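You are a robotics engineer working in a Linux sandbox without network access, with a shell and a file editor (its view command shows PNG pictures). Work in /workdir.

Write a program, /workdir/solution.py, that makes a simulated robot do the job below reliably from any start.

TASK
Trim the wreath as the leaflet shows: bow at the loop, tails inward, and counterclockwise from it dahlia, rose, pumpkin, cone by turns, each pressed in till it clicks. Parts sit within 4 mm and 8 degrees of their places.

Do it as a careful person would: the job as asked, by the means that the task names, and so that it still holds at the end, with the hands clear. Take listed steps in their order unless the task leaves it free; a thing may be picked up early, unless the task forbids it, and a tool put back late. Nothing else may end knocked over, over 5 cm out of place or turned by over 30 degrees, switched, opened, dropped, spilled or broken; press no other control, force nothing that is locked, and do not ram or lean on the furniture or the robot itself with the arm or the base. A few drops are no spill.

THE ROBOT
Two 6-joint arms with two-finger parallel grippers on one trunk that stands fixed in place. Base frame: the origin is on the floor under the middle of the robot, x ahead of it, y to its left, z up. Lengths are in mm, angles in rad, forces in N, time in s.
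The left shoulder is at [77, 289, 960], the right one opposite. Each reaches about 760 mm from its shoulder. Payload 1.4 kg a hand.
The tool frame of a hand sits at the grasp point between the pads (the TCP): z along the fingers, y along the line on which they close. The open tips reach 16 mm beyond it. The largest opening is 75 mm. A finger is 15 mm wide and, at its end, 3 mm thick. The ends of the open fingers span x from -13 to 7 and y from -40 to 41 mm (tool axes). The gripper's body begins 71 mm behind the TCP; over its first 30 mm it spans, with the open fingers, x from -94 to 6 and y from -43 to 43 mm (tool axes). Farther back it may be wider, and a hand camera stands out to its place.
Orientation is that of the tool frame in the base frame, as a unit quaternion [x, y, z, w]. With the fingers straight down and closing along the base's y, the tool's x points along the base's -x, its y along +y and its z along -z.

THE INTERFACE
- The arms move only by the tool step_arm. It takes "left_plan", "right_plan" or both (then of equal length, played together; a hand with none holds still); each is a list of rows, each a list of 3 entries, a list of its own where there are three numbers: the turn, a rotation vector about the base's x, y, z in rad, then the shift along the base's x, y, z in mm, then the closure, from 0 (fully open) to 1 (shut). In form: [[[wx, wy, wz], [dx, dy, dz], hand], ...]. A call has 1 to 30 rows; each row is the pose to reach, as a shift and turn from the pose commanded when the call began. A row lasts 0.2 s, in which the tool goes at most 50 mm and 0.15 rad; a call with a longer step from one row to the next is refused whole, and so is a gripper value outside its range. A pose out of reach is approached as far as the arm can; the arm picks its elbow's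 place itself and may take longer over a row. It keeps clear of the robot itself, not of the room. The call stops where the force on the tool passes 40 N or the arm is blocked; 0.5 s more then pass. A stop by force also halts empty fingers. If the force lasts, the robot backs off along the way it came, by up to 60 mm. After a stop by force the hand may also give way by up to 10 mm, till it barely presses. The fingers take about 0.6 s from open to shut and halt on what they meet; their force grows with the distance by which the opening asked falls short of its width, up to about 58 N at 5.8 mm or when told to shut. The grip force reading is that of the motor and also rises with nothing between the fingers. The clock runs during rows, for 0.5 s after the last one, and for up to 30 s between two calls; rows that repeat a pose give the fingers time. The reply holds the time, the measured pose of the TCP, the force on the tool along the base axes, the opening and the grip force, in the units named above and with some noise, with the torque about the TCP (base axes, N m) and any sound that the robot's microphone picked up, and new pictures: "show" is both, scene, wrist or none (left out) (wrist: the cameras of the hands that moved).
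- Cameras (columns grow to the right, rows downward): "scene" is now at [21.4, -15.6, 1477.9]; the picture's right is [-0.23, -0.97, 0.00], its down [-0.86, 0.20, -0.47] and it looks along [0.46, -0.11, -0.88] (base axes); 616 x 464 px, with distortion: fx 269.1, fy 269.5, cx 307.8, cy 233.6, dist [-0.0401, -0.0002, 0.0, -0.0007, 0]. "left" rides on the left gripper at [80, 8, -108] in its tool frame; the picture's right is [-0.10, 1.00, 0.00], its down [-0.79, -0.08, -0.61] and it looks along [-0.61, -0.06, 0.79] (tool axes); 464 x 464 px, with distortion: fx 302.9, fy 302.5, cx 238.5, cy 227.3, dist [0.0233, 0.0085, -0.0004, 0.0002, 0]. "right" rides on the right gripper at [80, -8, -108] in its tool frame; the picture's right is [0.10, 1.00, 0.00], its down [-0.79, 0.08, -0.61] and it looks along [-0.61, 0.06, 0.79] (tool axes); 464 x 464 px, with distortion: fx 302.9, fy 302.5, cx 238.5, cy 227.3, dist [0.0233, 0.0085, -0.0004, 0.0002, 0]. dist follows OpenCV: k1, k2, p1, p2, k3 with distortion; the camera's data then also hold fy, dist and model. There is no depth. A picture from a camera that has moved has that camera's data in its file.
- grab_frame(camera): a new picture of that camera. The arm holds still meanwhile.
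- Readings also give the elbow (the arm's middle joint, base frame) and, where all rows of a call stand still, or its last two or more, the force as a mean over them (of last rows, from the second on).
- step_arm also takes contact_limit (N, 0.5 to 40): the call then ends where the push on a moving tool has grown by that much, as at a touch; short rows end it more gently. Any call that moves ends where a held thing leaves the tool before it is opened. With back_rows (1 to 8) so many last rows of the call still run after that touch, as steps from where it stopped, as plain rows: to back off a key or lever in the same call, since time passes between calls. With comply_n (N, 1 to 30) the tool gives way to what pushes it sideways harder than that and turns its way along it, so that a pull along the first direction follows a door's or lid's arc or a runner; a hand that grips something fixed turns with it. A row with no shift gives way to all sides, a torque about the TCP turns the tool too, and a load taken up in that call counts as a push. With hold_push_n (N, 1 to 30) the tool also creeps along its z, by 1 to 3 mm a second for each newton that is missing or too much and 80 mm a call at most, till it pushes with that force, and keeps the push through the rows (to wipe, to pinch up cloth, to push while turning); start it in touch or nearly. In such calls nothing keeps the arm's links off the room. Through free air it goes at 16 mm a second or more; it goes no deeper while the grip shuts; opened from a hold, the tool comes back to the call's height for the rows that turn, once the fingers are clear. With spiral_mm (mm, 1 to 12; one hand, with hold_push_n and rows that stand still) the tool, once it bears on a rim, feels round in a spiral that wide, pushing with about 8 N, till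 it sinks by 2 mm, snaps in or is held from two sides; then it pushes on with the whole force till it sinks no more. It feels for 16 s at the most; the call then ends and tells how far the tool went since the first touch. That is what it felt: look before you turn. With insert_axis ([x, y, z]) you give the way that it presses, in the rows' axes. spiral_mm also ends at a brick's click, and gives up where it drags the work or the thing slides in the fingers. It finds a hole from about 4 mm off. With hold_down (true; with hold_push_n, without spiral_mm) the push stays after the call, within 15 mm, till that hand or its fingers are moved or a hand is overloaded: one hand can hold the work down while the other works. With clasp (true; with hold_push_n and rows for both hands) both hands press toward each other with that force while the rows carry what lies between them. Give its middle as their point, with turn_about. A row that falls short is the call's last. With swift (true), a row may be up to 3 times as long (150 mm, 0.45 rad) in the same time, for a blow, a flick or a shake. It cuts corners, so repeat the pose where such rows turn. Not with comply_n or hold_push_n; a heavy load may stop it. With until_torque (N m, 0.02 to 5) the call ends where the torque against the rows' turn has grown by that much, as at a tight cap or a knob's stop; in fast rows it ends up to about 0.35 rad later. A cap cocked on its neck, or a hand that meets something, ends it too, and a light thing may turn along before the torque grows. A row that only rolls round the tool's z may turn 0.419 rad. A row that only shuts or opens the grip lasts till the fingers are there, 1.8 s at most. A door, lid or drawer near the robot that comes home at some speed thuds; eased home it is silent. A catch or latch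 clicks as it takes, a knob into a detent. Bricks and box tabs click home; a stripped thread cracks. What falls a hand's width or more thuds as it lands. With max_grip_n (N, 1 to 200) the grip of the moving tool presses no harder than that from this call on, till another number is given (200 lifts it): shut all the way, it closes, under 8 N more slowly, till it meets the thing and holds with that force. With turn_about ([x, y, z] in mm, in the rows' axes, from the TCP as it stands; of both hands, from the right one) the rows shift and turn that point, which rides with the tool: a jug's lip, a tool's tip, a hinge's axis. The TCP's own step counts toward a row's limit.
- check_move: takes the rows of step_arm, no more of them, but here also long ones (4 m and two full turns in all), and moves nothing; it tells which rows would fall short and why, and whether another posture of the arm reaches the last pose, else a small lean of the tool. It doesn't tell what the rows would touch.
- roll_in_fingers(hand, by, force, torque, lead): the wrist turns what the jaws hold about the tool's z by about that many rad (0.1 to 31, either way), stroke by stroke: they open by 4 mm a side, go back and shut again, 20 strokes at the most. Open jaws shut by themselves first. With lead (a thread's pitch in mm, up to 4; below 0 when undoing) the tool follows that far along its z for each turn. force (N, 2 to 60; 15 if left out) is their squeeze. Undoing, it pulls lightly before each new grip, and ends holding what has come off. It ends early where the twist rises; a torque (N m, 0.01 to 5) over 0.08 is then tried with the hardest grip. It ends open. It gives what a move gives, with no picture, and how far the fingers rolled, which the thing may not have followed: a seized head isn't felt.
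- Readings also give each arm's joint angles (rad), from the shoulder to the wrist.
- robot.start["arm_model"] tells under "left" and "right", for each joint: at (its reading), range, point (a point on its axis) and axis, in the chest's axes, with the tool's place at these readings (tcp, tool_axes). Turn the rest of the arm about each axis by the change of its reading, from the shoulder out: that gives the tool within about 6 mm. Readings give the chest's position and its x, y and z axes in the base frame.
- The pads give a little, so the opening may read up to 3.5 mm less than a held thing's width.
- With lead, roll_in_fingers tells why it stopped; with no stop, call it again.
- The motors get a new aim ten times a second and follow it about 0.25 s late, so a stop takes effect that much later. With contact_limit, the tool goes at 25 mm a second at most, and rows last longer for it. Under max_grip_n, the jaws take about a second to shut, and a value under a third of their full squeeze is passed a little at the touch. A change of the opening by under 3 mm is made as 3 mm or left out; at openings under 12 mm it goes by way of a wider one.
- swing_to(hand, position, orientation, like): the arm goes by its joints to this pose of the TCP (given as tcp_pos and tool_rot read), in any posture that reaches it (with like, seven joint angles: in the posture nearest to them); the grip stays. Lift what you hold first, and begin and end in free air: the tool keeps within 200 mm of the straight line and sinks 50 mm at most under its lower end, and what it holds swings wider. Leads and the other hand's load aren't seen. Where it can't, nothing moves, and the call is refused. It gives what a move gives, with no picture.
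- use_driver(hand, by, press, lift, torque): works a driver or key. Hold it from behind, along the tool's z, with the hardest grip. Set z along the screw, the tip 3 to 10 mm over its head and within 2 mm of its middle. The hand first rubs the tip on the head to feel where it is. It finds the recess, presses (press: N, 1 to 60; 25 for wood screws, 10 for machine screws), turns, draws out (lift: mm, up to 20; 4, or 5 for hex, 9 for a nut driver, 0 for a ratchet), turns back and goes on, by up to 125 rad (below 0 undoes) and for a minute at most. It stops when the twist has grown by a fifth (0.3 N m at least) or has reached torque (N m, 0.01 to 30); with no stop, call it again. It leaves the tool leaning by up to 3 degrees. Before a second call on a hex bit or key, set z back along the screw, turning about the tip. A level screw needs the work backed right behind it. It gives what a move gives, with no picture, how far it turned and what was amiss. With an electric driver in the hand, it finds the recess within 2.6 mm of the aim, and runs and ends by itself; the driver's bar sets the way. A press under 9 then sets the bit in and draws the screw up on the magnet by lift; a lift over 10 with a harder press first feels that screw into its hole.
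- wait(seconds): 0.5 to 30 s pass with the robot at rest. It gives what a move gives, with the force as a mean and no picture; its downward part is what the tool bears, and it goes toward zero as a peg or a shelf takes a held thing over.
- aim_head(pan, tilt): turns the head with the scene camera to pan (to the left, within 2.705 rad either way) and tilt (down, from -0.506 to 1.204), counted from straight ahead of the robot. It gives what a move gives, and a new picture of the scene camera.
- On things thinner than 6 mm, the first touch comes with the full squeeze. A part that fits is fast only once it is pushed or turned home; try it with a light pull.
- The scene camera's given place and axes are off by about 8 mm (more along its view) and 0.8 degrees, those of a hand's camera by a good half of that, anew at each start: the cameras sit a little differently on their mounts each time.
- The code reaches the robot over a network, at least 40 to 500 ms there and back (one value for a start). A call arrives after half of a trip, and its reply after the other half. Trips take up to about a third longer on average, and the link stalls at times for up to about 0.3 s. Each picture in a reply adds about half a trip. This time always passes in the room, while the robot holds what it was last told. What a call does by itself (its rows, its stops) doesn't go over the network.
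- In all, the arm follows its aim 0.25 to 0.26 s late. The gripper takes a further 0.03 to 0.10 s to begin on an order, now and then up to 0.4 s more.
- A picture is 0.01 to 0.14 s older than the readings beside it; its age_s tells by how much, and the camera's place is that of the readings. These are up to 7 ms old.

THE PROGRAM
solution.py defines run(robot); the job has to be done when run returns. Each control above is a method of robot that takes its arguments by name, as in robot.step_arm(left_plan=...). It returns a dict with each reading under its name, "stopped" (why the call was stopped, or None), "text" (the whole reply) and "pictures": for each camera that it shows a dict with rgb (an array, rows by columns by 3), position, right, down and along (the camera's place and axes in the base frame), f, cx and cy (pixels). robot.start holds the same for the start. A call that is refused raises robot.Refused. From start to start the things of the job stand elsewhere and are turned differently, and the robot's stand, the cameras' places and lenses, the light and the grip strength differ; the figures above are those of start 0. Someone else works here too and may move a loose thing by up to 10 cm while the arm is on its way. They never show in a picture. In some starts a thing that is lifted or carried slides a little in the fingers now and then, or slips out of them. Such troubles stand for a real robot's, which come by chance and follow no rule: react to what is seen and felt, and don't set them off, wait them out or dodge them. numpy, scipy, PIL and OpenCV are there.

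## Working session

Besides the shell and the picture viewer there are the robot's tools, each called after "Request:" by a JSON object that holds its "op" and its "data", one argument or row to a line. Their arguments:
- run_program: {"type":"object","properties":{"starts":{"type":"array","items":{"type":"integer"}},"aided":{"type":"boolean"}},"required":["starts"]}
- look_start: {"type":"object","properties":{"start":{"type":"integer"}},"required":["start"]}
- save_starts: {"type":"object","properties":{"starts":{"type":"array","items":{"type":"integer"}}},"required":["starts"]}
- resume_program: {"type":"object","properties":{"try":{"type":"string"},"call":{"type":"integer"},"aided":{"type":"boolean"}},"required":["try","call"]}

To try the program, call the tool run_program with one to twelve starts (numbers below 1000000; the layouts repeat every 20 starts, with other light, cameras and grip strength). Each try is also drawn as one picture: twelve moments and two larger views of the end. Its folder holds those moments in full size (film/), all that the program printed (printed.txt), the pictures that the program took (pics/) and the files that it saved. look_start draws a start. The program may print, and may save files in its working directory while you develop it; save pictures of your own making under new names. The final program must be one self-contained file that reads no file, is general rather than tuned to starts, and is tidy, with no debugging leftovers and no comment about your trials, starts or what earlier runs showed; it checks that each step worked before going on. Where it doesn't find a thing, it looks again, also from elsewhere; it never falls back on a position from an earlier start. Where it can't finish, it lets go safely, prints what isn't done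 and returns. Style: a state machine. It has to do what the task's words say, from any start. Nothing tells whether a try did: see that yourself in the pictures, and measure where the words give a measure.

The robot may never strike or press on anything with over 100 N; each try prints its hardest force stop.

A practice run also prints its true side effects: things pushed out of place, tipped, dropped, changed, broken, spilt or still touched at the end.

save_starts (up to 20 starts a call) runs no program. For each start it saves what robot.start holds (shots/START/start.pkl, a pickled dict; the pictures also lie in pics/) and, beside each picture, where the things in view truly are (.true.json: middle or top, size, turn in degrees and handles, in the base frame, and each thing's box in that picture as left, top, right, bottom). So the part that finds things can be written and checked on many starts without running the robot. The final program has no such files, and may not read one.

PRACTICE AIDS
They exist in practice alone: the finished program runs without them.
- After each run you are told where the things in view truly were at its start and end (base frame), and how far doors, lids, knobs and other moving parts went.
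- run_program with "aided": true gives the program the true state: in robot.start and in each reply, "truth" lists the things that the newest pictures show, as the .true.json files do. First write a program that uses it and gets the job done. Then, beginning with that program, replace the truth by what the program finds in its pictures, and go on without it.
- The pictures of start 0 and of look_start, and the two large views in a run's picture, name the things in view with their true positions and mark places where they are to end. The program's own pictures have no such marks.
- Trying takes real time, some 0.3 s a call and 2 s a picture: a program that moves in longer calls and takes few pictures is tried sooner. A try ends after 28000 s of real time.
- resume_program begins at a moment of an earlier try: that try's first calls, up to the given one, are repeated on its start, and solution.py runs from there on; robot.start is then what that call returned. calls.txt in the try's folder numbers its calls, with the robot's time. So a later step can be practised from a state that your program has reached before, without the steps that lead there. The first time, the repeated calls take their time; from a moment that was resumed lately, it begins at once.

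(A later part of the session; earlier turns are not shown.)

```bash
cd /workdir; cat src/e_boards* src/f_room* src/g_parts*
```

```text
# ---------------------------------------------------------------- ring, racks and calibration

RING_INNER, RING_OUTER = 94.0, 166.0
RACK_HALF = np.array([147.0, 67.0])
RACK_DEPTH = 12.0


@dataclass(eq=False)
class Board:
    """A flat wooden thing with a known pattern of holes; where is its x, y and yaw."""
    where: np.ndarray

    def pose(self, where=None):
        where = self.where if where is None else where
        return Pose(np.r_[where[:2], BOARD_Z], axis_turn(2, where[2]))

    def holes(self, where=None):
        return self.pose(where).place(lift(self.PATTERN, 0.0))


class Ring(Board):
    """The wreath: its loop lies on its x axis, and its holes count counterclockwise from there."""
    PATTERN = axis_turn(2, rad(np.r_[0, np.linspace(31, 329, 16)]))[:, :2, 0] * np.r_[130, [142, 118] * 8][:, None]

    @staticmethod
    def outline(xy):
        return np.abs(norm(xy) - (RING_INNER + RING_OUTER) / 2) - (RING_OUTER - RING_INNER) / 2


class Rack(Board):
    PATTERN = np.array(list(itertools.product([-120.0, -40.0, 40.0, 120.0], [-40.0, 40.0])))

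    @staticmethod
    def outline(xy):
        return box_distance(xy, RACK_HALF)


def find_holes(rgb):
    """Pixels of small dark spots that have plain wood all round them."""
    image = blur(rgb.astype(np.float32), 0.7)
    red = image[..., 0]
    dark = red < 0.6 * cv2.morphologyEx(red, cv2.MORPH_CLOSE, disc(15))
    count, labels, stats, _ = cv2.connectedComponentsWithStats(dark.astype(np.uint8))
    found = []
    for label in range(1, count):
        x, y, w, h, area = stats[label]
        if area < 4 or max(w, h) > 36 or min(x, y) < 4 or x + w > rgb.shape[1] - 4 or y + h > rgb.shape[0] - 4:
            continue
        window = np.s_[y - 4:y + h + 4, x - 4:x + w + 4]
        spot = (labels[window] == label).astype(np.uint8)
        r, g, b = image[window][cv2.dilate(spot, disc(4)) > cv2.dilate(spot, disc(2))].T
        level = np.median(r)
        wooden = np.mean((r > 1.25 * b) & (r > 1.06 * g) & (r < 1.8 * g))
        if wooden < 0.9 or np.percentile(r, 8) < 0.78 * level or red[window][spot > 0].min() > 0.55 * level:
            continue
        weight = np.clip((0.9 - red[window] / level) / 0.4, 0, 1) * cv2.dilate(spot, disc(1))
        rows, columns = np.mgrid[window]
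        found.append(np.array([(weight * columns).sum(), (weight * rows).sum()]) / weight.sum())
    return np.array(found).reshape(-1, 2)


def pair_up(spots, expected, slopes):
    """Pairs spots with expected pixels that may be off together, by slopes @ unit noise.

    Returns the evidence over the best rival pairing, the spots' and the pixels' indices.
    """
    count = len(expected)
    flat = slopes.reshape(2 * count, -1)
    start = flat @ flat.T + np.diag(0.35 ** 2 + 0.03 ** 2 * (flat ** 2).sum(1))

    def evidence(mean, cover):
        blocks = cover.reshape(count, 2, count, 2)[np.arange(count), :, np.arange(count)] + 1e-6 * np.eye(2)
        miss = spots[:, None] - mean.reshape(-1, 2)
        square = np.einsum("sni,nij,snj->sn", miss, np.linalg.inv(blocks), miss)
        return np.where(square < 16, 10.0 - 0.5 * np.log(np.linalg.det(blocks)) - square / 2, -np.inf)

    found = {frozenset(): 0.0}
    for seed in map(tuple, np.argwhere(evidence(expected, start) > -6)):
        if any(seed in pairs for pairs in found):
            continue
        mean, cover, pairs, total = expected.ravel(), start, [], 0.0
        gains, pair = evidence(mean, cover), seed
        while not pairs or gains[pair] > 0:
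            total += gains[pair]
            pairs.append(pair)
            rows = slice(2 * pair[1], 2 * pair[1] + 2)
            gain = cover[:, rows] @ np.linalg.inv(cover[rows, rows])
            mean, cover = mean + gain @ (spots[pair[0]] - mean[rows]), cover - gain @ cover[rows]
            gains = evidence(mean, cover)
            gains[[spot for spot, _ in pairs]] = gains[:, [hole for _, hole in pairs]] = -np.inf
            pair = np.unravel_index(gains.argmax(), gains.shape)
        found[frozenset(pairs)] = total
    best = max(found, key=found.get)
    rival = max(total for pairs, total in found.items() if not pairs & best)
    return (found[best] - rival, *np.array(sorted(best), int).reshape(-1, 2).T)


class Calibration:
    """Fits the errors of both arms and the boards' places to the holes and fingertips seen."""
    WOBBLE = rad([0.06, 0.06, 0.06, 0.09, 0.12, 0.09])
    BOARD_SPREAD = [9.0, 9.0, rad(1.5)]

    def __init__(self, models, boards):
        self.models = models
        self.boards = boards
        size = len(ArmModel.PRIOR)
        self.slots = {hand: np.arange(size) + size * i for i, hand in enumerate(HANDS)}
        self.board_slots = 2 * size + np.arange(3 * len(boards))
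        self.mean = self._state()
        self.prior = self.doubt = np.diag(np.r_[ArmModel.SPREAD, ArmModel.SPREAD, self.BOARD_SPREAD * len(boards)] ** 2)
        self.sightings = []

    def _state(self):
        return np.concatenate([self.models[hand].errors for hand in HANDS] + [board.where for board in self.boards])

    def holes(self, nudge=0.0):
        places = (self._state()[self.board_slots] + nudge).reshape(-1, 3)
        return np.concatenate([board.holes(where) for board, where in zip(self.boards, places)])

    def _expect(self, view, fingertips=False):
        """Pixels of all holes (or the fingertips), and their slopes by the state and by this pose's wobble."""
        model = self.models[view.camera]
        steps = model.SPREAD * 1e-3
        errors = model.errors + np.vstack([np.zeros(len(steps)), np.diag(steps)])
        cameras = model.mount(errors) if fingertips else model.tool(view.q, errors) @ model.mount(errors)
        seen = view.pixels(cameras.local(FINGERTIPS if fingertips else self.holes()))
        slopes = np.zeros(seen.shape[1:] + self.mean.shape)
        slopes[..., self.slots[view.camera]] = np.moveaxis(seen[1:] - seen[0], 0, -1) / steps
        if not fingertips:
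            for slot, nudge in zip(self.board_slots, 1e-4 * np.eye(len(self.board_slots))):
                slopes[..., slot] = (view.pixels(cameras[0].local(self.holes(nudge))) - seen[0]) / 1e-4
        return seen[0], slopes, slopes[..., self.slots[view.camera][:6]] * self.WOBBLE

    def match(self, view, needed):
        """The indices of the holes that a hand's picture surely shows, and their pixels."""
        spots = find_holes(view.rgb)
        expected, slopes, wobble = self._expect(view)
        near = np.flatnonzero(view.inside(expected, -60))
        if len(spots) and len(near):
            spread = np.concatenate([slopes @ np.linalg.cholesky(self.doubt), 1.5 * wobble], -1)
            evidence, mine, theirs = pair_up(spots, expected[near], 1.3 * spread[near])
            if evidence > needed:
                return near[theirs], spots[mine]
        return np.zeros(0, int), np.zeros((0, 2))

    def add(self, view, needed=12.0):
        """Takes in a hand's picture and gives it the best pose; tells which holes it showed."""
        indices, pixels = self.match(view, needed)
        if len(indices):
            self.sightings.append((view, indices, pixels, False))
            self.solve()
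        model, q = self.models[view.camera], view.q
        if len(indices):
            expected, _, wobble = self._expect(view)
            wobble = 2.0 * wobble[indices].reshape(-1, 6)
            miss = (pixels - expected[indices]).ravel()
            q = q + 2.0 * self.WOBBLE * np.linalg.solve(wobble.T @ wobble + 0.3 ** 2 * np.eye(6), wobble.T @ miss)
        view.pose = model.tool(q) @ model.mount()
        return indices

    def add_fingertips(self, views):
        pixels = find_fingertips(views, self.models[views[0].camera].mount())
        if pixels is not None:
            self.sightings.append((views[0], [0, 1], pixels, True))
            self.solve()
        return pixels is not None

    def solve(self):
        for step in range(2):
            normal = np.linalg.inv(self.prior)
            pull = normal @ (self.mean - self._state())
            for view, indices, pixels, fingertips in self.sightings:
                expected, slopes, wobble = (a[indices].reshape(2 * len(indices), -1) for a in self._expect(view, fingertips))
                noise = (0.7 if fingertips else 0.3) ** 2 * np.eye(len(wobble)) + wobble @ wobble.T
                white = np.linalg.inv(np.linalg.cholesky(noise))
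                miss, slopes = white @ (pixels.ravel() - expected[:, 0]), white @ slopes
                trust = 1 / (1 + (miss / 4) ** 2) if step else np.ones(len(miss))
                normal += slopes.T @ (slopes * trust[:, None])
                pull += slopes.T @ (miss * trust)
            self.doubt = np.linalg.inv(normal)
            state = self._state() + self.doubt @ pull
            for hand in HANDS:
                self.models[hand].errors = state[self.slots[hand]]
            for board, where in zip(self.boards, state[self.board_slots].reshape(-1, 3)):
                board.where = where

    def digest(self):
        """Folds the pictures so far into the prior; the boards may creep a little from here on."""
        self.doubt[self.board_slots, self.board_slots] += np.array([0.4, 0.4, rad(0.15)] * len(self.boards)) ** 2
        self.mean, self.prior, self.sightings = self._state(), self.doubt, []

    def relocate(self, board, where, doubt):
        """A board may have been moved and is now about there."""
        self.digest()
        slots = self.board_slots.reshape(-1, 3)[self.boards.index(board)]
        self.doubt[slots, slots] += np.square([doubt, doubt, doubt / RING_OUTER])
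        board.where = self.mean[slots] = where


FINGERTIPS = np.array([[4.7, -38.7, 16.0], [4.7, 38.7, 16.0]])


def find_fingertips(views, mount):
    """Pixels of the open fingers' ends, from pictures in which only the background changes."""
    image = blur(np.max([view.rgb.max(2) for view in views], 0).astype(np.float32), 0.6)
    found = []
    for tip in FINGERTIPS:
        near, root = views[0].pixels(mount.local([tip, tip + [0.0, 3.0 * np.sign(tip[1]), -20.0]]))
        along = unit(near - root)
        steps = np.arange(-28.0, 28.0, 0.25)
        grid = near + steps[:, None, None] * along + steps[None, :, None] * [along[1], -along[0]]
        patch = sample(image, grid)
        dark = (patch < np.percentile(patch, [3, 50]).mean()).astype(np.uint8)
        _, labels = cv2.connectedComponents(dark)
        finger = labels == np.bincount(labels[0][dark[0] > 0], minlength=1).argmax()
        end = np.flatnonzero(finger.any(1)).max()
        if not dark[0].any() or end > len(steps) - 8:
            return None
        found.append(grid[max(end - 8, 0):end + 1][finger[max(end - 8, 0):end + 1]].mean(0))
    span, expected = np.diff(found, axis=0)[0], np.diff(views[0].pixels(mount.local(FINGERTIPS)), axis=0)[0]
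    return np.array(found) if norm(span - expected) < 0.09 * norm(expected) else None
# ---------------------------------------------------------------- the table, from the head's picture

CELL = 2.0
GRID_X, GRID_Y = np.arange(120.0, 1000.0, CELL), np.arange(-760.0, 760.0, CELL)
GRID = np.stack(np.meshgrid(GRID_X, GRID_Y, indexing="ij"), -1)
BLOCK_HALF = np.array([28.0, 28.0, 13.0])
LEAFLET_WIDTH, LEAFLET_RISE = 420.0, np.array([148.0, 0.0, 265.0])


def lift(xy, z):
    xy = np.asarray(xy, float)
    return np.concatenate([xy, np.full(xy.shape[:-1] + (1,), z)], -1)


def from_above(view, image, z):
    return sample(image, view.project(lift(GRID, z)))


def at_grid(plan, xy):
    return sample(plan, (xy[..., ::-1] - [GRID_Y[0], GRID_X[0]]) / CELL)


def peak(plan):
    index = np.unravel_index(plan.argmax(), plan.shape)
    return GRID[index], plan[index]


def box_distance(local, half):
    beyond = np.abs(local) - half
    return norm(np.maximum(beyond, 0)) + np.minimum(beyond.max(-1), 0)


def in_plan(where, xy):
    """Points of the table's plane in the axes of a thing at (x, y, yaw)."""
    return (xy - where[:2]) @ axis_turn(2, where[2])[:2, :2]


def stencil_fit(plan, outline, size):
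    """For every cell, how well a shape there is filled and has an empty border."""
    distance = outline(square_grid(size, CELL))
    body, border = distance < -3, (distance > 5) & (distance < 17)
    return cv2.filter2D(plan.astype(np.float32), -1, body / body.sum() - border / border.sum(),
                        borderType=cv2.BORDER_CONSTANT)


def square_grid(half, step):
    steps = np.arange(-half, half + step / 2, step)
    return np.stack(np.meshgrid(steps, steps, indexing="ij"), -1)


def fit_dots(dots, sort, centre, yaws):
    """The board of this sort, near a centre, whose holes cover most dark dots."""
    shifts = centre + square_grid(12.0, 1.5).reshape(-1, 2)
    patterns = sort.PATTERN @ np.swapaxes(axis_turn(2, yaws)[:, :2, :2], 1, 2)
    scores = at_grid(dots, shifts[:, None, None] + patterns).mean(-1)
    shift, yaw = np.unravel_index(scores.argmax(), scores.shape)
    return sort(np.r_[shifts[shift], yaws[yaw]])


def traced(board, where, before, after):
    """The place in a later picture of a board that stood there in an earlier one."""
    def patch(view, xy):
        return sample(blur(np.log(np.float32(view.rgb) + 10), 0.8), view.project(lift(where[:2] + xy, BOARD_Z)))
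    near, shifts = square_grid(200.0, 4.0), square_grid(120.0, 4.0)
    scene, best = patch(after, square_grid(320.0, 4.0)), (np.inf, where)
    for yaw in rad(np.arange(-40.0, 40.1, 2.0)):
        mask = np.float32(board.outline(near @ axis_turn(2, where[2] + yaw)[:2, :2]) < 10)
        misfit = cv2.matchTemplate(scene, patch(before, near @ axis_turn(2, yaw)[:2, :2]), cv2.TM_SQDIFF, mask=mask)
        if misfit.min() / mask.sum() < best[0]:
            best = (misfit.min() / mask.sum(), where + np.r_[shifts.reshape(-1, 2)[misfit.argmin()], yaw])
    return best[1]


def find_leaflet(view, ring):
    """The middle of the leaflet's foot and its yaw, from the four edges of the slanted sheet."""
    light = np.log(blur(view.rgb.astype(np.float32).mean(2), 0.7) + 5)
    along, across = np.linspace(0.03, 0.97, 16)[:, None], np.array([0.0, LEAFLET_WIDTH, 0.0])
    edges = [((along - 0.5) * across, -unit(LEAFLET_RISE)), ((along - 0.5) * across + LEAFLET_RISE, unit(LEAFLET_RISE)),
             (along * LEAFLET_RISE + across / 2, unit(across)), (along * LEAFLET_RISE - across / 2, -unit(across))]
    feet = ring.where[:2] + np.array(list(itertools.product(np.arange(170.0, 380, 5), np.arange(-220.0, 220, 5))))
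    best = (-np.inf, None)
    for yaw in rad(np.arange(-22.0, 22.1, 2)):
        sheets = Pose(lift(feet, TABLE_Z), axis_turn(2, yaw))
        steps = [sample(light, view.project(sheets.place(points - 5 * out)))
                 - sample(light, view.project(sheets.place(points + 5 * out))) for points, out in edges]
        scores = np.clip(np.concatenate(steps, 1), -0.2, 0.2).mean(1)
        if scores.max() > best[0]:
            best = (scores.max(), np.r_[feet[scores.argmax()], yaw])
    return best[1]


def strongest_step(profile, places, allowed):
    change = np.convolve(profile, np.r_[np.ones(6), -np.ones(6)], "same")
    return places[np.where(allowed, change, -np.inf).argmax()]


@dataclass
class Room:
    """The fixed things; block and leaflet are (x, y, yaw), wall is a y and front an x."""
    ring: Ring
    racks: list
    block: np.ndarray
    leaflet: np.ndarray
    wall: float
    front: float

    @property
    def boards(self):
        return [self.ring, *self.racks]

    @property
    def left(self):
        """How far to the left the job's things may lie."""
        return max([rack.where[1] for rack in self.racks] + [self.ring.where[1] + 260]) + 215


def find_room(view):
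    """Finds the ring, the racks and the table's bounds; None if no ring is in the picture."""
    top = from_above(view, view.rgb, BOARD_Z).astype(np.float32) + 1
    middle = (np.abs(GRID[..., 0] - 560) < 240) & (np.abs(GRID[..., 1]) < 400)
    plain = top.max(2) < 1.3 * top.min(2)
    top /= np.median(top[middle & plain], 0) if (middle & plain).any() else top.mean()
    red, green, blue = np.moveaxis(top, 2, 0)
    centre, fit = peak(stencil_fit(blue < 0.8 * np.maximum(red, green), Ring.outline, 186))
    if fit < 0.6:
        return None
    dots = np.clip(1 - red / cv2.morphologyEx(red, cv2.MORPH_CLOSE, disc(4)), 0, 0.5)
    wood = (blue < 0.75 * red) & (green > 0.66 * red) & (green < 0.92 * red) & (red > 0.55)
    dots = blur(dots * (blur(wood.astype(np.float32), 2.0) > 0.45), 0.8)
    ring = fit_dots(dots, Ring, centre, rad(np.arange(-180.0, 180)))
    wood &= norm(GRID - ring.where[:2]) > RING_OUTER + 8
    racks = []
    for side in HANDS.values():
        fits = stencil_fit(wood, Rack.outline, 166)
        centre, fit = peak(fits * (np.abs(side * (GRID[..., 1] - ring.where[1]) - 300) < 140))
        if fit > 0.45:
            racks.append(fit_dots(dots, Rack, centre, rad(np.arange(-8.0, 8.1))))
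            wood &= Rack.outline(in_plan(racks[-1].where, GRID)) > 14
    right = min([rack.where[1] - RACK_HALF[1] for rack in racks] + [ring.where[1] - RING_OUTER])
    low = np.log(from_above(view, view.rgb, TABLE_Z).astype(np.float32) + 1)
    beside = low[np.abs(GRID_X - ring.where[0] - 100) < 220]
    warmth = np.percentile(beside[..., 0] - beside[..., 2], 20, 0)
    wall = strongest_step(warmth, GRID_Y, np.abs(GRID_Y - right + 190) < 110)
    before = low[:, np.abs(GRID_Y - ring.where[1]) < 330]
    front = strongest_step(np.median(before[..., 2], 1), GRID_X,
                           (GRID_X > GRID_X[8]) & (GRID_X < ring.where[0] - RING_OUTER - 5))
    wood &= (GRID[..., 0] > front + 15) & (GRID[..., 1] > wall) & (GRID[..., 1] < right)
    block, _ = peak(stencil_fit(wood, lambda xy: box_distance(xy, BLOCK_HALF[:2]), 46) * (GRID[..., 1] < right - 30))
    return Room(ring, racks, np.r_[block, 0.0], find_leaflet(view, ring), wall, front)
# ---------------------------------------------------------------- the parts

PEG_LENGTH = 14.0


@dataclass
class Piece:
    """A convex piece of a part; rough tells how far the true edge strays from it."""
    colour: str
    rough: float
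    corners: np.ndarray


def turned(colour, rough, *outline):
    """A round piece whose outline lists heights with their radii."""
    spokes = axis_turn(2, np.linspace(0, 2 * np.pi, 24, endpoint=False))[..., 0]
    return Piece(colour, rough, np.concatenate([radius * spokes + height * UP for height, radius in outline]))


def ribbons(corners):
    return [Piece("red", 0.7, np.array(corners, float) * [1, side, 1]) for side in (1, -1)]


PEG = turned("green", 0.15, (0, 0.8), (0.9, 2.1), (3, 3), (PEG_LENGTH, 3))
COLLAR = turned("green", 0.3, (PEG_LENGTH, 7.5), (21, 7.5))
SEPALS = turned("green", 3.0, (21, 9), (27, 6))


class Kind:
    """A sort of part, with the origin at the peg's tip and z up the stem.

    The waist is the height at which the head is gripped, the width what the fingers then read.
    """
    CELL = 1.5

    def __init__(self, name, waist, width, head, leaves=()):
        self.name, self.waist, self.width, self.head = name, waist, width, head
        self.colour = head[0].colour
        self.round = len(head) == 1
        self.pieces = [PEG, COLLAR, *leaves, *head]
        self.corners = np.concatenate([piece.corners for piece in self.pieces])
        self.low = self.corners.min(0) - 30
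        steps = [np.arange(low, high + 30, self.CELL) for low, high in zip(self.low, self.corners.max(0))]
        cells = np.stack(np.meshgrid(*steps, indexing="ij"), -1)
        solid = np.zeros(cells.shape[:3], bool)
        for piece in self.pieces:
            near = ((cells > piece.corners.min(0) - 1) & (cells < piece.corners.max(0) + 1)).all(-1)
            planes = np.unique(ConvexHull(piece.corners).equations.round(4), axis=0)
            solid[near] |= (cells[near] @ planes[:, :3].T + planes[:, 3]).max(1) < 0.4
        outside, inside = ndimage.distance_transform_edt(~solid), ndimage.distance_transform_edt(solid)
        self.distances = (self.CELL * np.where(solid, 0.5 - inside, outside - 0.5)).astype(np.float32)

    def distance(self, local):
        index = np.moveaxis((local - self.low) / self.CELL, -1, 0)
        return ndimage.map_coordinates(self.distances, index, order=1, cval=99.0)

    def spheres(self):
        """Centres and radii of spheres that fill the part."""
        spheres = [(0, 0, 3, 4), (0, 0, 10, 4), (0, 0, 17, 9)]
        for piece in self.head:
            middle = (piece.corners.min(0) + piece.corners.max(0)) / 2
            spheres.append((*middle, norm(piece.corners - middle).max()))
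        return np.array(spheres)[:, :3], np.array(spheres)[:, 3]


DAHLIA = Kind("dahlia", 30.0, 46.0, [turned("red", 2.5, (25, 8), (27, 20), (32, 21), (38, 15), (42, 6))], [SEPALS])
ROSE = Kind("rose", 37.0, 38.0, [turned("pale", 3.0, (26, 7), (28, 12), (32, 17), (39, 20), (44, 15), (47, 8))], [SEPALS])
PUMPKIN = Kind("pumpkin", 35.0, 41.0, [turned("orange", 0.8, (20, 9), (21.5, 14), (24, 18), (29, 21), (35, 22), (41, 20.5),
                                              (46, 16.5), (49, 10))])
CONE = Kind("cone", 42.0, 41.0, [turned("brown", 2.0, (21, 9), (27, 16), (36, 19.5), (48, 19), (58, 15), (66, 9), (70, 3))])
KNOT = Piece("red", 0.5, np.array([(x, y, z) for inset, heights in ((0, (24, 39.5)), (3, (21, 42.5))) for z in heights
                                   for a, b in ((10.4 - inset, 5.8 - inset), (7.4 - inset, 8.8 - inset))
                                   for x in (a, -a) for y in (b, -b)], float))
LOOPS = ribbons([(side * half, y, z) for y, half, *heights in ((8, 8.5, 26.7, 35.4), (24, 14.9, 24, 40.2),
                                                               (36, 18.3, 24.5, 39.8), (42.1, 18.8, 30, 33))
                 for side in (1, -1) for z in heights])
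TAILS = [piece for edge in (((-9.3, -1.1), (-49.2, 8.4)), ((-6.1, 12.3), (-43.6, 26.9)))
         for piece in ribbons([(x, y, z) for x, y in (*edge, (-41.7, 15.8), (-7.7, 5.6)) for z in (23.2, 24.2)])]
BOW = Kind("bow", 33.0, 21.0, [KNOT, *LOOPS, *TAILS])
KINDS = [DAHLIA, ROSE, PUMPKIN, CONE, BOW]
HOLE_KINDS = [BOW] + [DAHLIA, ROSE, PUMPKIN, CONE] * 4


@dataclass(eq=False)
class Part:
    """A part and its pose, on the table or in a hand's frame."""
    kind: Kind
    pose: Pose

    @property
    def middle(self):
        return self.pose.place(self.kind.waist * UP)

    @property
    def axis(self):
        return self.pose.rot[:, 2]

    def distance(self, points):
        return self.kind.distance((points - self.pose.pos) @ self.pose.rot)

    def on(self, pose):
        """The same part, given in the frame around this pose."""
        return Part(self.kind, pose @ self.pose)

    def nudged(self, step):
        """Turned about its middle by step[:3] and shifted by step[3:]."""
        rot = turn(step[:3]) @ self.pose.rot
        return Part(self.kind, Pose(self.middle + step[3:] - self.kind.waist * rot[:, 2], rot))


def same_place(part, other):
    return part.kind is other.kind and norm((part.middle - other.middle)[:2]) < 30


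def seated(ring, hole):
    """The part that belongs in a hole of the ring, at its place."""
    return Part(HOLE_KINDS[hole], Pose(ring.holes()[hole] - PEG_LENGTH * UP, ring.pose().rot))
```

```bash
cd /workdir; cat src/h_space* src/i_pilot* src/k_eyes* src/k_spot*
```

```text
# ---------------------------------------------------------------- free space

CLUTTER_Z = 822.0
BATCH = 100
PLATE_MIDDLE, PLATE_HALF = np.array([50.0, 0.0, 750.0]), np.array([122.0, 412.0, 144.0])
FINGER_SECTIONS = np.array([[16, -6, 6, 2.5], [0, -20, 7, 6], [-20, -38, 8, 11], [-40, -57, 9, 20],
                            [-50, -88, 10, 24], [-66, -92, 11, 24]], float)


def finger_spheres():
    spheres = []
    for z in (14.5, 10.5, 6, 1, -5, -12, -20, -30, -42, -57):
        low, high, thick = (np.interp(-z, -FINGER_SECTIONS[:, 0], column) for column in FINGER_SECTIONS.T[1:])
        count = 2 + int((high - low - thick) / max(6.0, 1.1 * thick))
        spheres += [(x, thick / 2, z, thick / 2) for x in np.linspace(low + thick / 2, high - thick / 2, count)]
    return np.array(spheres)


FINGER = finger_spheres()
PALM = np.array([(x, y, -75, 16) for x in (-80, -56, -32, -8) for y in (-28, 0, 28)]
                + [(-44, 0, z, 33) for z in (-100, -125, -150)]
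                + [(-85, 0, -97, 20), (88, 0, -118, 25), (55, 0, -117, 14), (30, 0, -117, 14), (5, 0, -117, 14)], float)


def hand_spheres(opening, load=None):
    """Centres and radii of spheres that fill a hand and what it holds, in the tool's frame."""
    spheres = np.vstack([FINGER, FINGER * [1, -1, 1, 1], PALM])
    if load is not None:
        centres, radii = load.kind.spheres()
        spheres = np.vstack([spheres, np.c_[load.pose.place(centres), radii]])
    slides = np.zeros((len(spheres), 3))
    slides[:2 * len(FINGER), 1] = np.repeat([0.5, -0.5], len(FINGER))
    return spheres[:, :3] + np.multiply.outer(opening, slides), spheres[:, 3]


def link_spheres(hand, q):
    """Centres and radii of spheres that fill the arm behind the hand."""
    shoulder, elbow, wrist, flange = np.moveaxis(forward(hand, q)[1], -2, 0)
    across = np.cross(UP, wrist - arm_base(hand))
    motor = flange + 62.0 * unit(np.cross(flange - wrist, across))
    centres = [flange, motor, wrist, elbow, (shoulder + elbow) / 2] + [wrist + s * (elbow - wrist) for s in (.25, .5, .75)]
    return np.stack(centres, -2), np.array([45.0, 42.0, 64.0, 66.0, 50.0, 52.0, 52.0, 52.0])


def arm_spheres(model, q, opening, load=None):
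    centres, radii = hand_spheres(opening, load)
    links, link_radii = link_spheres(model.hand, q)
    return np.concatenate([model.tool(q).place(centres), links], -2), np.r_[radii, link_radii]


def sphere_gaps(centres, radii, others, other_radii):
    """The smallest gap between two sets of spheres."""
    if centres.ndim > others.ndim and len(centres) > BATCH:
        return np.concatenate([sphere_gaps(some, radii, others, other_radii) for some in np.array_split(centres, 2)])
    square = ((centres ** 2).sum(-1)[..., :, None] + (others ** 2).sum(-1)[..., None, :]
              - 2 * centres @ np.swapaxes(others, -1, -2))
    return (np.sqrt(np.maximum(square, 0)) - radii[:, None] - other_radii).min((-1, -2))


def own_arm_gap(hand, q, centres, radii):
    """Between the palm, as part of an arm's spheres, and the foot and upper link of that arm."""
    palm = slice(2 * len(FINGER), 2 * len(FINGER) + len(PALM))
    shoulder, elbow = np.moveaxis(forward(hand, q)[1], -2, 0)[:2]
    links = np.stack([shoulder - 60 * UP, shoulder, shoulder + (elbow - shoulder) / 3], -2)
    return sphere_gaps(centres[..., palm, :], radii[palm], links, np.array([72.0, 72.0, 60.0]))


def plate_distance(points):
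    """To the robot's own plate and the space under it."""
    return box_distance(points - PLATE_MIDDLE, PLATE_HALF)


def room_distance(room, points):
    """To the wall, the leaflet, the robot's own plate and whatever stands on the next table."""
    x, y = np.moveaxis(in_plan(room.leaflet, points[..., :2]), -1, 0)
    rise, z = unit(LEAFLET_RISE), points[..., 2] - TABLE_Z
    leaflet = np.maximum.reduce([z * rise[0] - x * rise[2], np.abs(y) - LEAFLET_WIDTH / 2, z - LEAFLET_RISE[2]]) - 12
    neighbour = np.maximum(room.left - points[..., 1], z - 170)
    return np.minimum.reduce([points[..., 1] - room.wall, leaflet, neighbour, plate_distance(points)])


def table_distance(room, points):
    """To the table and the boards on it."""
    xy, z = points[..., :2], points[..., 2]
    block = np.maximum(box_distance(in_plan(room.block, xy), BLOCK_HALF[:2] + 3), z - TABLE_Z - 2 * BLOCK_HALF[2])
    boards = [np.maximum(board.outline(in_plan(board.where, xy)), z - BOARD_Z) for board in room.boards]
    return np.minimum.reduce([z - TABLE_Z, block, *boards])


def parts_distance(parts, points):
    flat = points.reshape(-1, 3)
    distance = np.full(len(flat), 99.0)
    low = np.flatnonzero(flat[:, 2] < CLUTTER_Z + 40)
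    x, y = flat[low, :2].T
    for part in parts:
        close = low[(np.abs(x - part.middle[0]) < 80) & (np.abs(y - part.middle[1]) < 80)]
        distance[close] = np.minimum(distance[close], part.distance(flat[close]))
    return distance.reshape(points.shape[:-1])
# ---------------------------------------------------------------- finding ways and viewpoints

REST = np.array([0.0, -0.25, 1.65, 0.2, np.pi / 2, 0.0])


def grid_of(*axes):
    return [values.ravel() for values in np.meshgrid(*axes, indexing="ij")]


def in_open_view(local):
    """Whether points in a hand camera's axes fall into the picture and clear of the open hand."""
    x, y = np.moveaxis(local[..., :2] / np.maximum(local[..., 2:], 1e-3), -1, 0)
    return (np.abs(x) < 0.68) & (y > -0.68) & ((y < -0.16) | ((np.abs(x) < 0.18) & (y < 0.3)))


class Pilot:
    """Moves the arms through the free air above the things on the table."""

    def __init__(self, body):
        self.body = body
        self.room = None
        self.loads = dict.fromkeys(HANDS)

    def spheres(self, hand, q=None, opening=None):
        return arm_spheres(self.body.models[hand], self.body.q(hand) if q is None else q,
                           self.body.width(hand) if opening is None else opening, self.loads[hand])

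    def air(self, hand, q, opening=None, mind_other=True):
        """The room that an arm has at these joint angles."""
        if q.ndim > 1 and len(q) > 4 * BATCH:
            return np.concatenate([self.air(hand, some, opening, mind_other) for some in np.array_split(q, 2)])
        centres, radii = self.spheres(hand, q, opening)
        distance = np.minimum(centres[..., 2] - CLUTTER_Z, room_distance(self.room, centres))
        room = np.minimum((distance - radii).min(-1), own_arm_gap(hand, q, centres, radii))
        if mind_other:
            room = np.minimum(room, sphere_gaps(centres, radii, *self.spheres(OTHER[hand])))
        return room

    def _free(self, hand, start, goal, margin):
        """Whether the straight way in joint space keeps the margin, or at least what its ends have."""
        shares = np.linspace(0, 1, 3 + int(np.abs(goal - start).max() / 0.045))[:, None]
        room = self.air(hand, start + shares * (goal - start))
        along = np.abs(goal - start).max() * shares[:, 0]
        needed = np.minimum.reduce([room[0] - 2 + 40 * along, room[-1] - 2 + 40 * along[::-1], np.full(len(room), margin)])
        return (room >= needed).all()

    def way(self, hand, goal, margin=12.0):
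        """Joint angles to pass on a free way to the goal, or None.

        Short steps into roomier air branch out from both ends, till two branches see each other.
        """
        trees = [[self.body.q(hand)]], [[goal]]
        pair, random = [tree[0] for tree in trees], np.random.default_rng(0)
        for attempt in range(240):
            if pair and self._free(hand, pair[0][-1], pair[1][-1], margin):
                return self._shortened(hand, pair[0] + pair[1][::-1], margin)
            mine, theirs = trees if attempt % 2 else trees[::-1]
            branch, pair = mine[int(len(mine) * random.uniform() ** 0.5)], None
            stops = branch[-1] + random.uniform(0.02, 0.35, (32, 1)) * random.normal(size=(32, 6))
            stops = np.clip(stops, JOINT_LOW + 0.02, JOINT_HIGH - 0.02)
            worth = np.minimum(self.air(hand, stops), 30.0 + attempt) - 25 * norm(stops - theirs[0][0])
            for stop in stops[np.argsort(-worth)[:3]]:
                if self.air(hand, stop) > min(margin, self.air(hand, branch[-1])) and self._free(hand, branch[-1], stop, margin):
                    mine.append(branch + [stop])
                    pair = [mine[-1], min(theirs, key=lambda other: norm(other[-1] - stop))][::1 if attempt % 2 else -1]
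                    break
        return None

    def _shortened(self, hand, stops, margin):
        way, here = [], 0
        while here < len(stops) - 1:
            here = next(far for far in range(len(stops) - 1, here, -1)
                        if far == here + 1 or self._free(hand, stops[here], stops[far], margin))
            way.append(stops[here])
        return way

    def travel(self, hand, goal):
        """Goes to these joint angles; tells whether it got there."""
        if joint_room(goal) < -0.03 or self.air(hand, goal, mind_other=False) < -3:
            return False
        for within in (12.0, 25.0):
            way = self.way(hand, goal)
            if way is None or self.body.follow(hand, way, rest=1):
                return False
            shift, swing = self.body.tool(hand).gap(self.body.models[hand].tool(goal))
            if shift < within and swing < 0.09:
                return True
        return False

    def rest(self, hand):
        if np.abs(self.body.q(hand) - REST).max() < 0.06:
            return True
        return self.travel(hand, REST) if self.room else not self.body.follow(hand, [REST])

    def viewpoints(self, hand, target, distances, margin=12.0, mind_other=True):
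        """Joint angles and camera poses from which the open hand's camera sees a point."""
        model = self.body.models[hand]
        swing, lean, roll, distance, drop = grid_of(rad(np.arange(-90, 91, 18)), rad(np.arange(-20, 81, 10)),
                                                    rad(np.arange(-90, 91, 30)), distances, [0.42, 0.2])
        rot = leaning(outward(hand, target) + swing, lean, roll)
        mount = model.mount()
        sight = unit(np.c_[0 * drop, -drop, 1 + 0 * drop]) * distance[:, None]
        tools = Pose(target - apply(rot, mount.place(sight)), rot)
        q = model.joints(tools)
        good = np.flatnonzero((joint_room(q) > 0.03) & (stretch(q) < 0.75) & (tools.pos[:, 2] > CLUTTER_Z))
        good = good[self.air(hand, q[good], mind_other=mind_other) > margin]
        return q[good], tools[good] @ mount
# ---------------------------------------------------------------- looking round

def table_colour(views, ring):
    """The colour that the table inside the ring has in these pictures of one camera."""
    points = lift(ring.where[:2] + np.array(list(itertools.product(range(-40, 41, 20), repeat=2))), TABLE_Z)
    colours = []
    for view in views:
        shown = view.inside(view.project(points), 3) & ((view.camera == "scene") | in_open_view(view.pose.local(points)))
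        colours.append(sample(view.rgb, view.project(points))[shown])
    return np.median(np.vstack(colours), 0)


def trued_pose(view, pixels, points):
    """The pose near the given one from which the head's camera shows these points at these pixels."""
    doubt = np.r_[rad([0.8] * 3), [8.0] * 3]

    def seen(step):
        return view.pixels(view.pose.nudged(step * doubt).local(points)).ravel()
    slopes = np.stack([seen(step) - seen(0 * step) for step in np.eye(6)], 1)
    step = np.linalg.solve(slopes.T @ slopes + np.eye(6), slopes.T @ (pixels.ravel() - seen(np.zeros(6))))
    return view.pose.nudged(step * doubt)


def spread_out(q, count, first):
    """Indices of joint angles that lie far apart, from the first on and in an order that keeps the way short."""
    weighted = q * [1.5, 1.5, 1.5, 1.0, 1.2, 0.6]
    chosen = [first]
    while len(chosen) < min(count, len(q)):
        chosen.append(norm(weighted[:, None] - weighted[chosen]).min(1).argmax())
    tour = [chosen.pop(0)]
    while chosen:
        tour.append(chosen.pop(np.abs(q[chosen] - q[tour[-1]]).max(1).argmin()))
    return tour


def calibration_tour(pilot, hand):
    """Joint angles from which a hand's camera sees the ring from all sides, and the rack on its side."""
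    ring = pilot.room.ring
    q, cameras = pilot.viewpoints(hand, ring.pose().pos, [230.0, 290.0, 350.0], margin=35)
    seen = in_open_view(cameras.local(ring.holes())).sum(1)
    steep = unit(cameras.pos - ring.pose().pos)[:, 2]
    good = (seen >= 8) & (steep > 0.4)
    tour = list(q[good][spread_out(q[good], 7, (seen + 8 * steep)[good].argmax())]) if good.any() else []
    for rack in pilot.room.racks:
        if (rack.where[1] - ring.where[1]) * HANDS[hand] > 0:
            for end in rack.pose().place([[-90.0, 0, 0], [90.0, 0, 0]]):
                q, cameras = pilot.viewpoints(hand, end, [230.0, 290.0], margin=25)
                seen = sum(worth * in_open_view(cameras.local(board.holes())).sum(1) for board, worth in ((rack, 1.3), (ring, 0.3)))
                tour += [q[(seen + 8 * unit(cameras.pos - end)[:, 2]).argmax()]] if len(q) else []
    return tour


def search_tour(pilot, hand):
    """Joint angles for steep looks over a hand's half of the table."""
    room, tour = pilot.room, []
    edge = room.left if HANDS[hand] > 0 else room.wall
    for share, ahead in ((0.8, -170), (0.8, 0), (0.8, 170), (0.4, 200), (0.4, 0), (0.4, -170), (0, -170), (0, 0), (0, 170)):
        target = lift(room.ring.where[:2] + [ahead, share * (edge - room.ring.where[1])], TABLE_Z)
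        q, cameras = pilot.viewpoints(hand, target, [270.0, 330.0])
        tour += [q[(unit(cameras.pos - target)[:, 2] - 0.1 * norm(q - REST)).argmax()]] if len(q) else []
    return tour


def hidden_cost(planner, cameras, point):
    """How nearly the boards and other parts stand between these cameras and a point."""
    lines = point + unit(cameras - point)[:, None] * np.arange(32.0, 130.0, 8.0)[:, None]
    gaps = np.minimum(table_distance(planner.room, lines), parts_distance(planner.placed() + planner.loose, lines))
    return np.clip(1 - gaps.min(1) / 16, 0, 2)


def close_views(planner, hand, point):
    """Joint angles for four slanted looks at a point of the table; the first two lie far apart."""
    q, cameras = planner.pilot.viewpoints(hand, point, [165.0, 215.0, 275.0])
    if not len(q):
        raise Setback("a part lies beyond the cameras' reach")
    directions = unit(cameras.pos - point)
    costs = ((np.arcsin(directions[:, 2]) - rad(35)) / rad(30)) ** 2 + 2 * hidden_cost(planner, cameras.pos, point)
    costs += 0.15 * norm(q - REST) + stretch(q) + (norm(cameras.pos - point) / 250) ** 4
    order = np.argsort(costs)
    best = order[np.unique(np.round(directions[order] * 8), axis=0, return_index=True)[1]]
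    apart = np.minimum(angle_between(directions[best, None], directions[best]), rad(75)) / rad(22)
    pairs = costs[best, None] + costs[best] - apart
    chosen = list(np.unravel_index(pairs.argmin(), pairs.shape))
    for more in range(2):
        chosen.append((costs[best] - apart[chosen].min(0)).argmin())
    return q[best[chosen]]


def side_view(pilot, hand, sights):
    """Joint angles from which the other hand's camera sees the stem of what this hand holds from a new side, or None."""
    tool = pilot.body.tool(hand)
    part = pilot.loads[hand].on(tool)
    stem = part.pose.place(np.outer([0.0, 10.0, 20.0], UP))
    q, cameras = pilot.viewpoints(OTHER[hand], stem[2], [150.0, 185.0], margin=15)
    directions = unit(cameras.pos - stem[1])
    taken = unit(tool.place([sight.camera.pos for sight in sights]) - stem[1])
    costs = 2 * ((directions @ np.vstack([taken, part.axis]).T) ** 2).sum(1) + 0.1 * norm(q - REST) + stretch(q)
    best = np.argsort(costs)[:300]
    lines = (stem[:, None] + directions[best, None, None] * np.arange(6.0, 100.0, 6.0)[:, None]).reshape(len(best), -1, 3)
    centres, radii = hand_spheres(pilot.body.width(hand))
    gaps = sphere_gaps(lines, np.zeros(lines.shape[1]), tool.place(centres), radii)
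    return q[best[(costs[best] + np.clip(1 - gaps / 6, 0, 2)).argmin()]] if len(q) else None


def hole_view(planner, hand, tool, hole):
    """Joint angles near a tool's pose over a hole, from which its camera sees the hole past what it holds."""
    pilot, model = planner.pilot, planner.body.models[hand]
    back, rise, nod = grid_of(np.arange(-40.0, 81.0, 20.0), np.arange(0.0, 41.0, 20.0), rad(np.arange(-40, 41, 10)))
    rot = tool.rot @ axis_turn(1, nod)
    ahead = unit(np.cross(tool.rot[:, 1], UP))
    tools = lifted(Pose(tool.pos - np.outer(back, ahead), rot), planner.body.width(hand), pilot.loads[hand])
    tools = tools.shifted(np.outer(rise, UP))
    q, cameras = model.joints(tools), tools @ model.mount()
    local = cameras.local(hole[None])[:, 0]
    lines = hole + unit(cameras.pos - hole)[:, None] * np.arange(20.0, 140.0, 6.0)[:, None]
    centres, radii = pilot.spheres(hand, q)
    gaps = np.minimum(sphere_gaps(lines, np.zeros(lines.shape[1]), centres, radii), parts_distance(planner.placed(), lines).min(1))
    costs = norm(q - model.joints(tool)) + 2 * (1 - unit(cameras.pos - hole)[:, 2]) + 3 * np.clip(1 - gaps / 14, 0, 1)
    costs += 20 * np.maximum(np.abs(local[:, :2]).max(1) / np.maximum(local[:, 2], 1) - 0.55, 0)
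    return q[np.where((joint_room(q) > 0) & (pilot.air(hand, q) > 2), costs, np.inf).argmin()]
# ---------------------------------------------------------------- spotting parts from afar

SPOT_Z = 770.0
LOOP = np.array([186.0, 0.0, -10.0])


@dataclass(eq=False)
class Spot:
    """Where a part seems to be, and how much the place looks like it."""
    part: Part
    score: float


def likely_part(view, kind, xy, sockets):
    """A part that shows at this place of the plan: upright in a hole if there is one, else on the table."""
    pixel = view.project(lift([xy], SPOT_Z))
    misses = norm(sockets[:, :2] - view.at_height(pixel, BOARD_Z - RACK_DEPTH + kind.waist)[0, :2])
    if kind.round and misses.min() < 11:
        return Part(kind, Pose(sockets[misses.argmin()] - RACK_DEPTH * UP, np.eye(3)))
    return Part(kind, Pose(view.at_height(pixel, TABLE_Z + 26)[0] - kind.waist * UP, np.eye(3)))


def disc_mean(plan, radius):
    kernel = disc(int(radius / CELL)).astype(np.float32)
    return cv2.filter2D(plan.astype(np.float32), -1, kernel / kernel.sum())


def speckle(image):
    """How much the brightness of plain grey pixels varies in every direction, as among a rose's petals."""
    smooth = blur(image, 0.5)
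    plain = (np.ptp(smooth, axis=2) < 0.085 * (smooth.sum(2) + 0.06)) & (smooth[..., 1] > 0.33)
    plain = cv2.erode(plain.astype(np.float32), np.ones((3, 3), np.uint8))
    light = np.log(smooth.mean(2) + 0.05)
    slopes = [np.tanh(slope / 0.08) * plain for slope in np.gradient(light - cv2.medianBlur(light, 5))]
    xx, xy, yy = (blur(a * b, 2.6) for a, b in itertools.combinations_with_replacement(slopes, 2))
    return np.sqrt(np.maximum((xx + yy) / 2 - np.hypot((xx - yy) / 2, xy), 0))


def kind_plans(view, white):
    """For each kind, a plan of the table that nears 1 where the picture has a blob like it."""
    image = view.rgb.astype(np.float32) / np.float32(white)
    top = from_above(view, image, SPOT_Z)
    maps = {name: np.clip(2 * sure - 1, 0, 1) for name, sure in colour_maps(top).items()}
    plans = {kind: disc_mean(maps[kind.colour], 16) - 0.8 * np.maximum(disc_mean(maps[kind.colour], 44) - 0.25, 0)
             for kind in (DAHLIA, PUMPKIN, CONE)}
    coloured = disc_mean(np.maximum.reduce([maps[kind.colour] for kind in plans]), 34)
    plans[ROSE] = 2.4 * disc_mean(from_above(view, speckle(image), SPOT_Z), 14) - 0.2 - np.maximum(coloured - 0.1, 0)
    plans[BOW] = 2 * disc_mean(maps["red"] * soft(top[..., 2] / (top[..., 0] + 0.02) - 0.33, 0.12), 44)
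    return plans


def spot_parts(view, white, room, sockets, known):
    """Blobs that look like parts, apart from the known ones."""
    plans = kind_plans(view, white)
    rays = lift(GRID, SPOT_Z) - view.pose.pos
    free = (GRID[..., 0] > room.front - 10) & (GRID[..., 1] > room.wall) & (GRID[..., 1] < room.left)
    free &= view.inside(view.project(lift(GRID, SPOT_Z)), 4)
    for back in (0.0, 0.05, 0.1, 0.2, 0.3):
        x, y = np.moveaxis(in_plan(room.leaflet, GRID - back * rays[..., :2]), -1, 0)
        free &= (np.abs(y) > LEAFLET_WIDTH / 2 + 14) | (x < -6 - back * rays[..., 2] * LEAFLET_RISE[0] / LEAFLET_RISE[2])
    for place in view.at_height(view.project([room.ring.pose().place(LOOP), *(part.middle for part in known)]), SPOT_Z):
        free &= norm(GRID - place[:2]) > 28
    spots = []
    for kind in (BOW, PUMPKIN, DAHLIA, CONE, ROSE):
        plan = blur(plans[kind].astype(np.float32), 1.5) * free
        tops = np.argwhere((plan > 0.3) & (plan == cv2.dilate(plan, disc(10))))
        for index in sorted(map(tuple, tops), key=lambda index: -plan[index]):
            if free[index] and (kind is not DAHLIA or plans[BOW][index] < 0.35):
                spots.append(Spot(likely_part(view, kind, GRID[index], sockets), plan[index]))
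                free &= (norm(GRID - GRID[index]) > 26) | (plan[index] < 0.45)
    return spots
```

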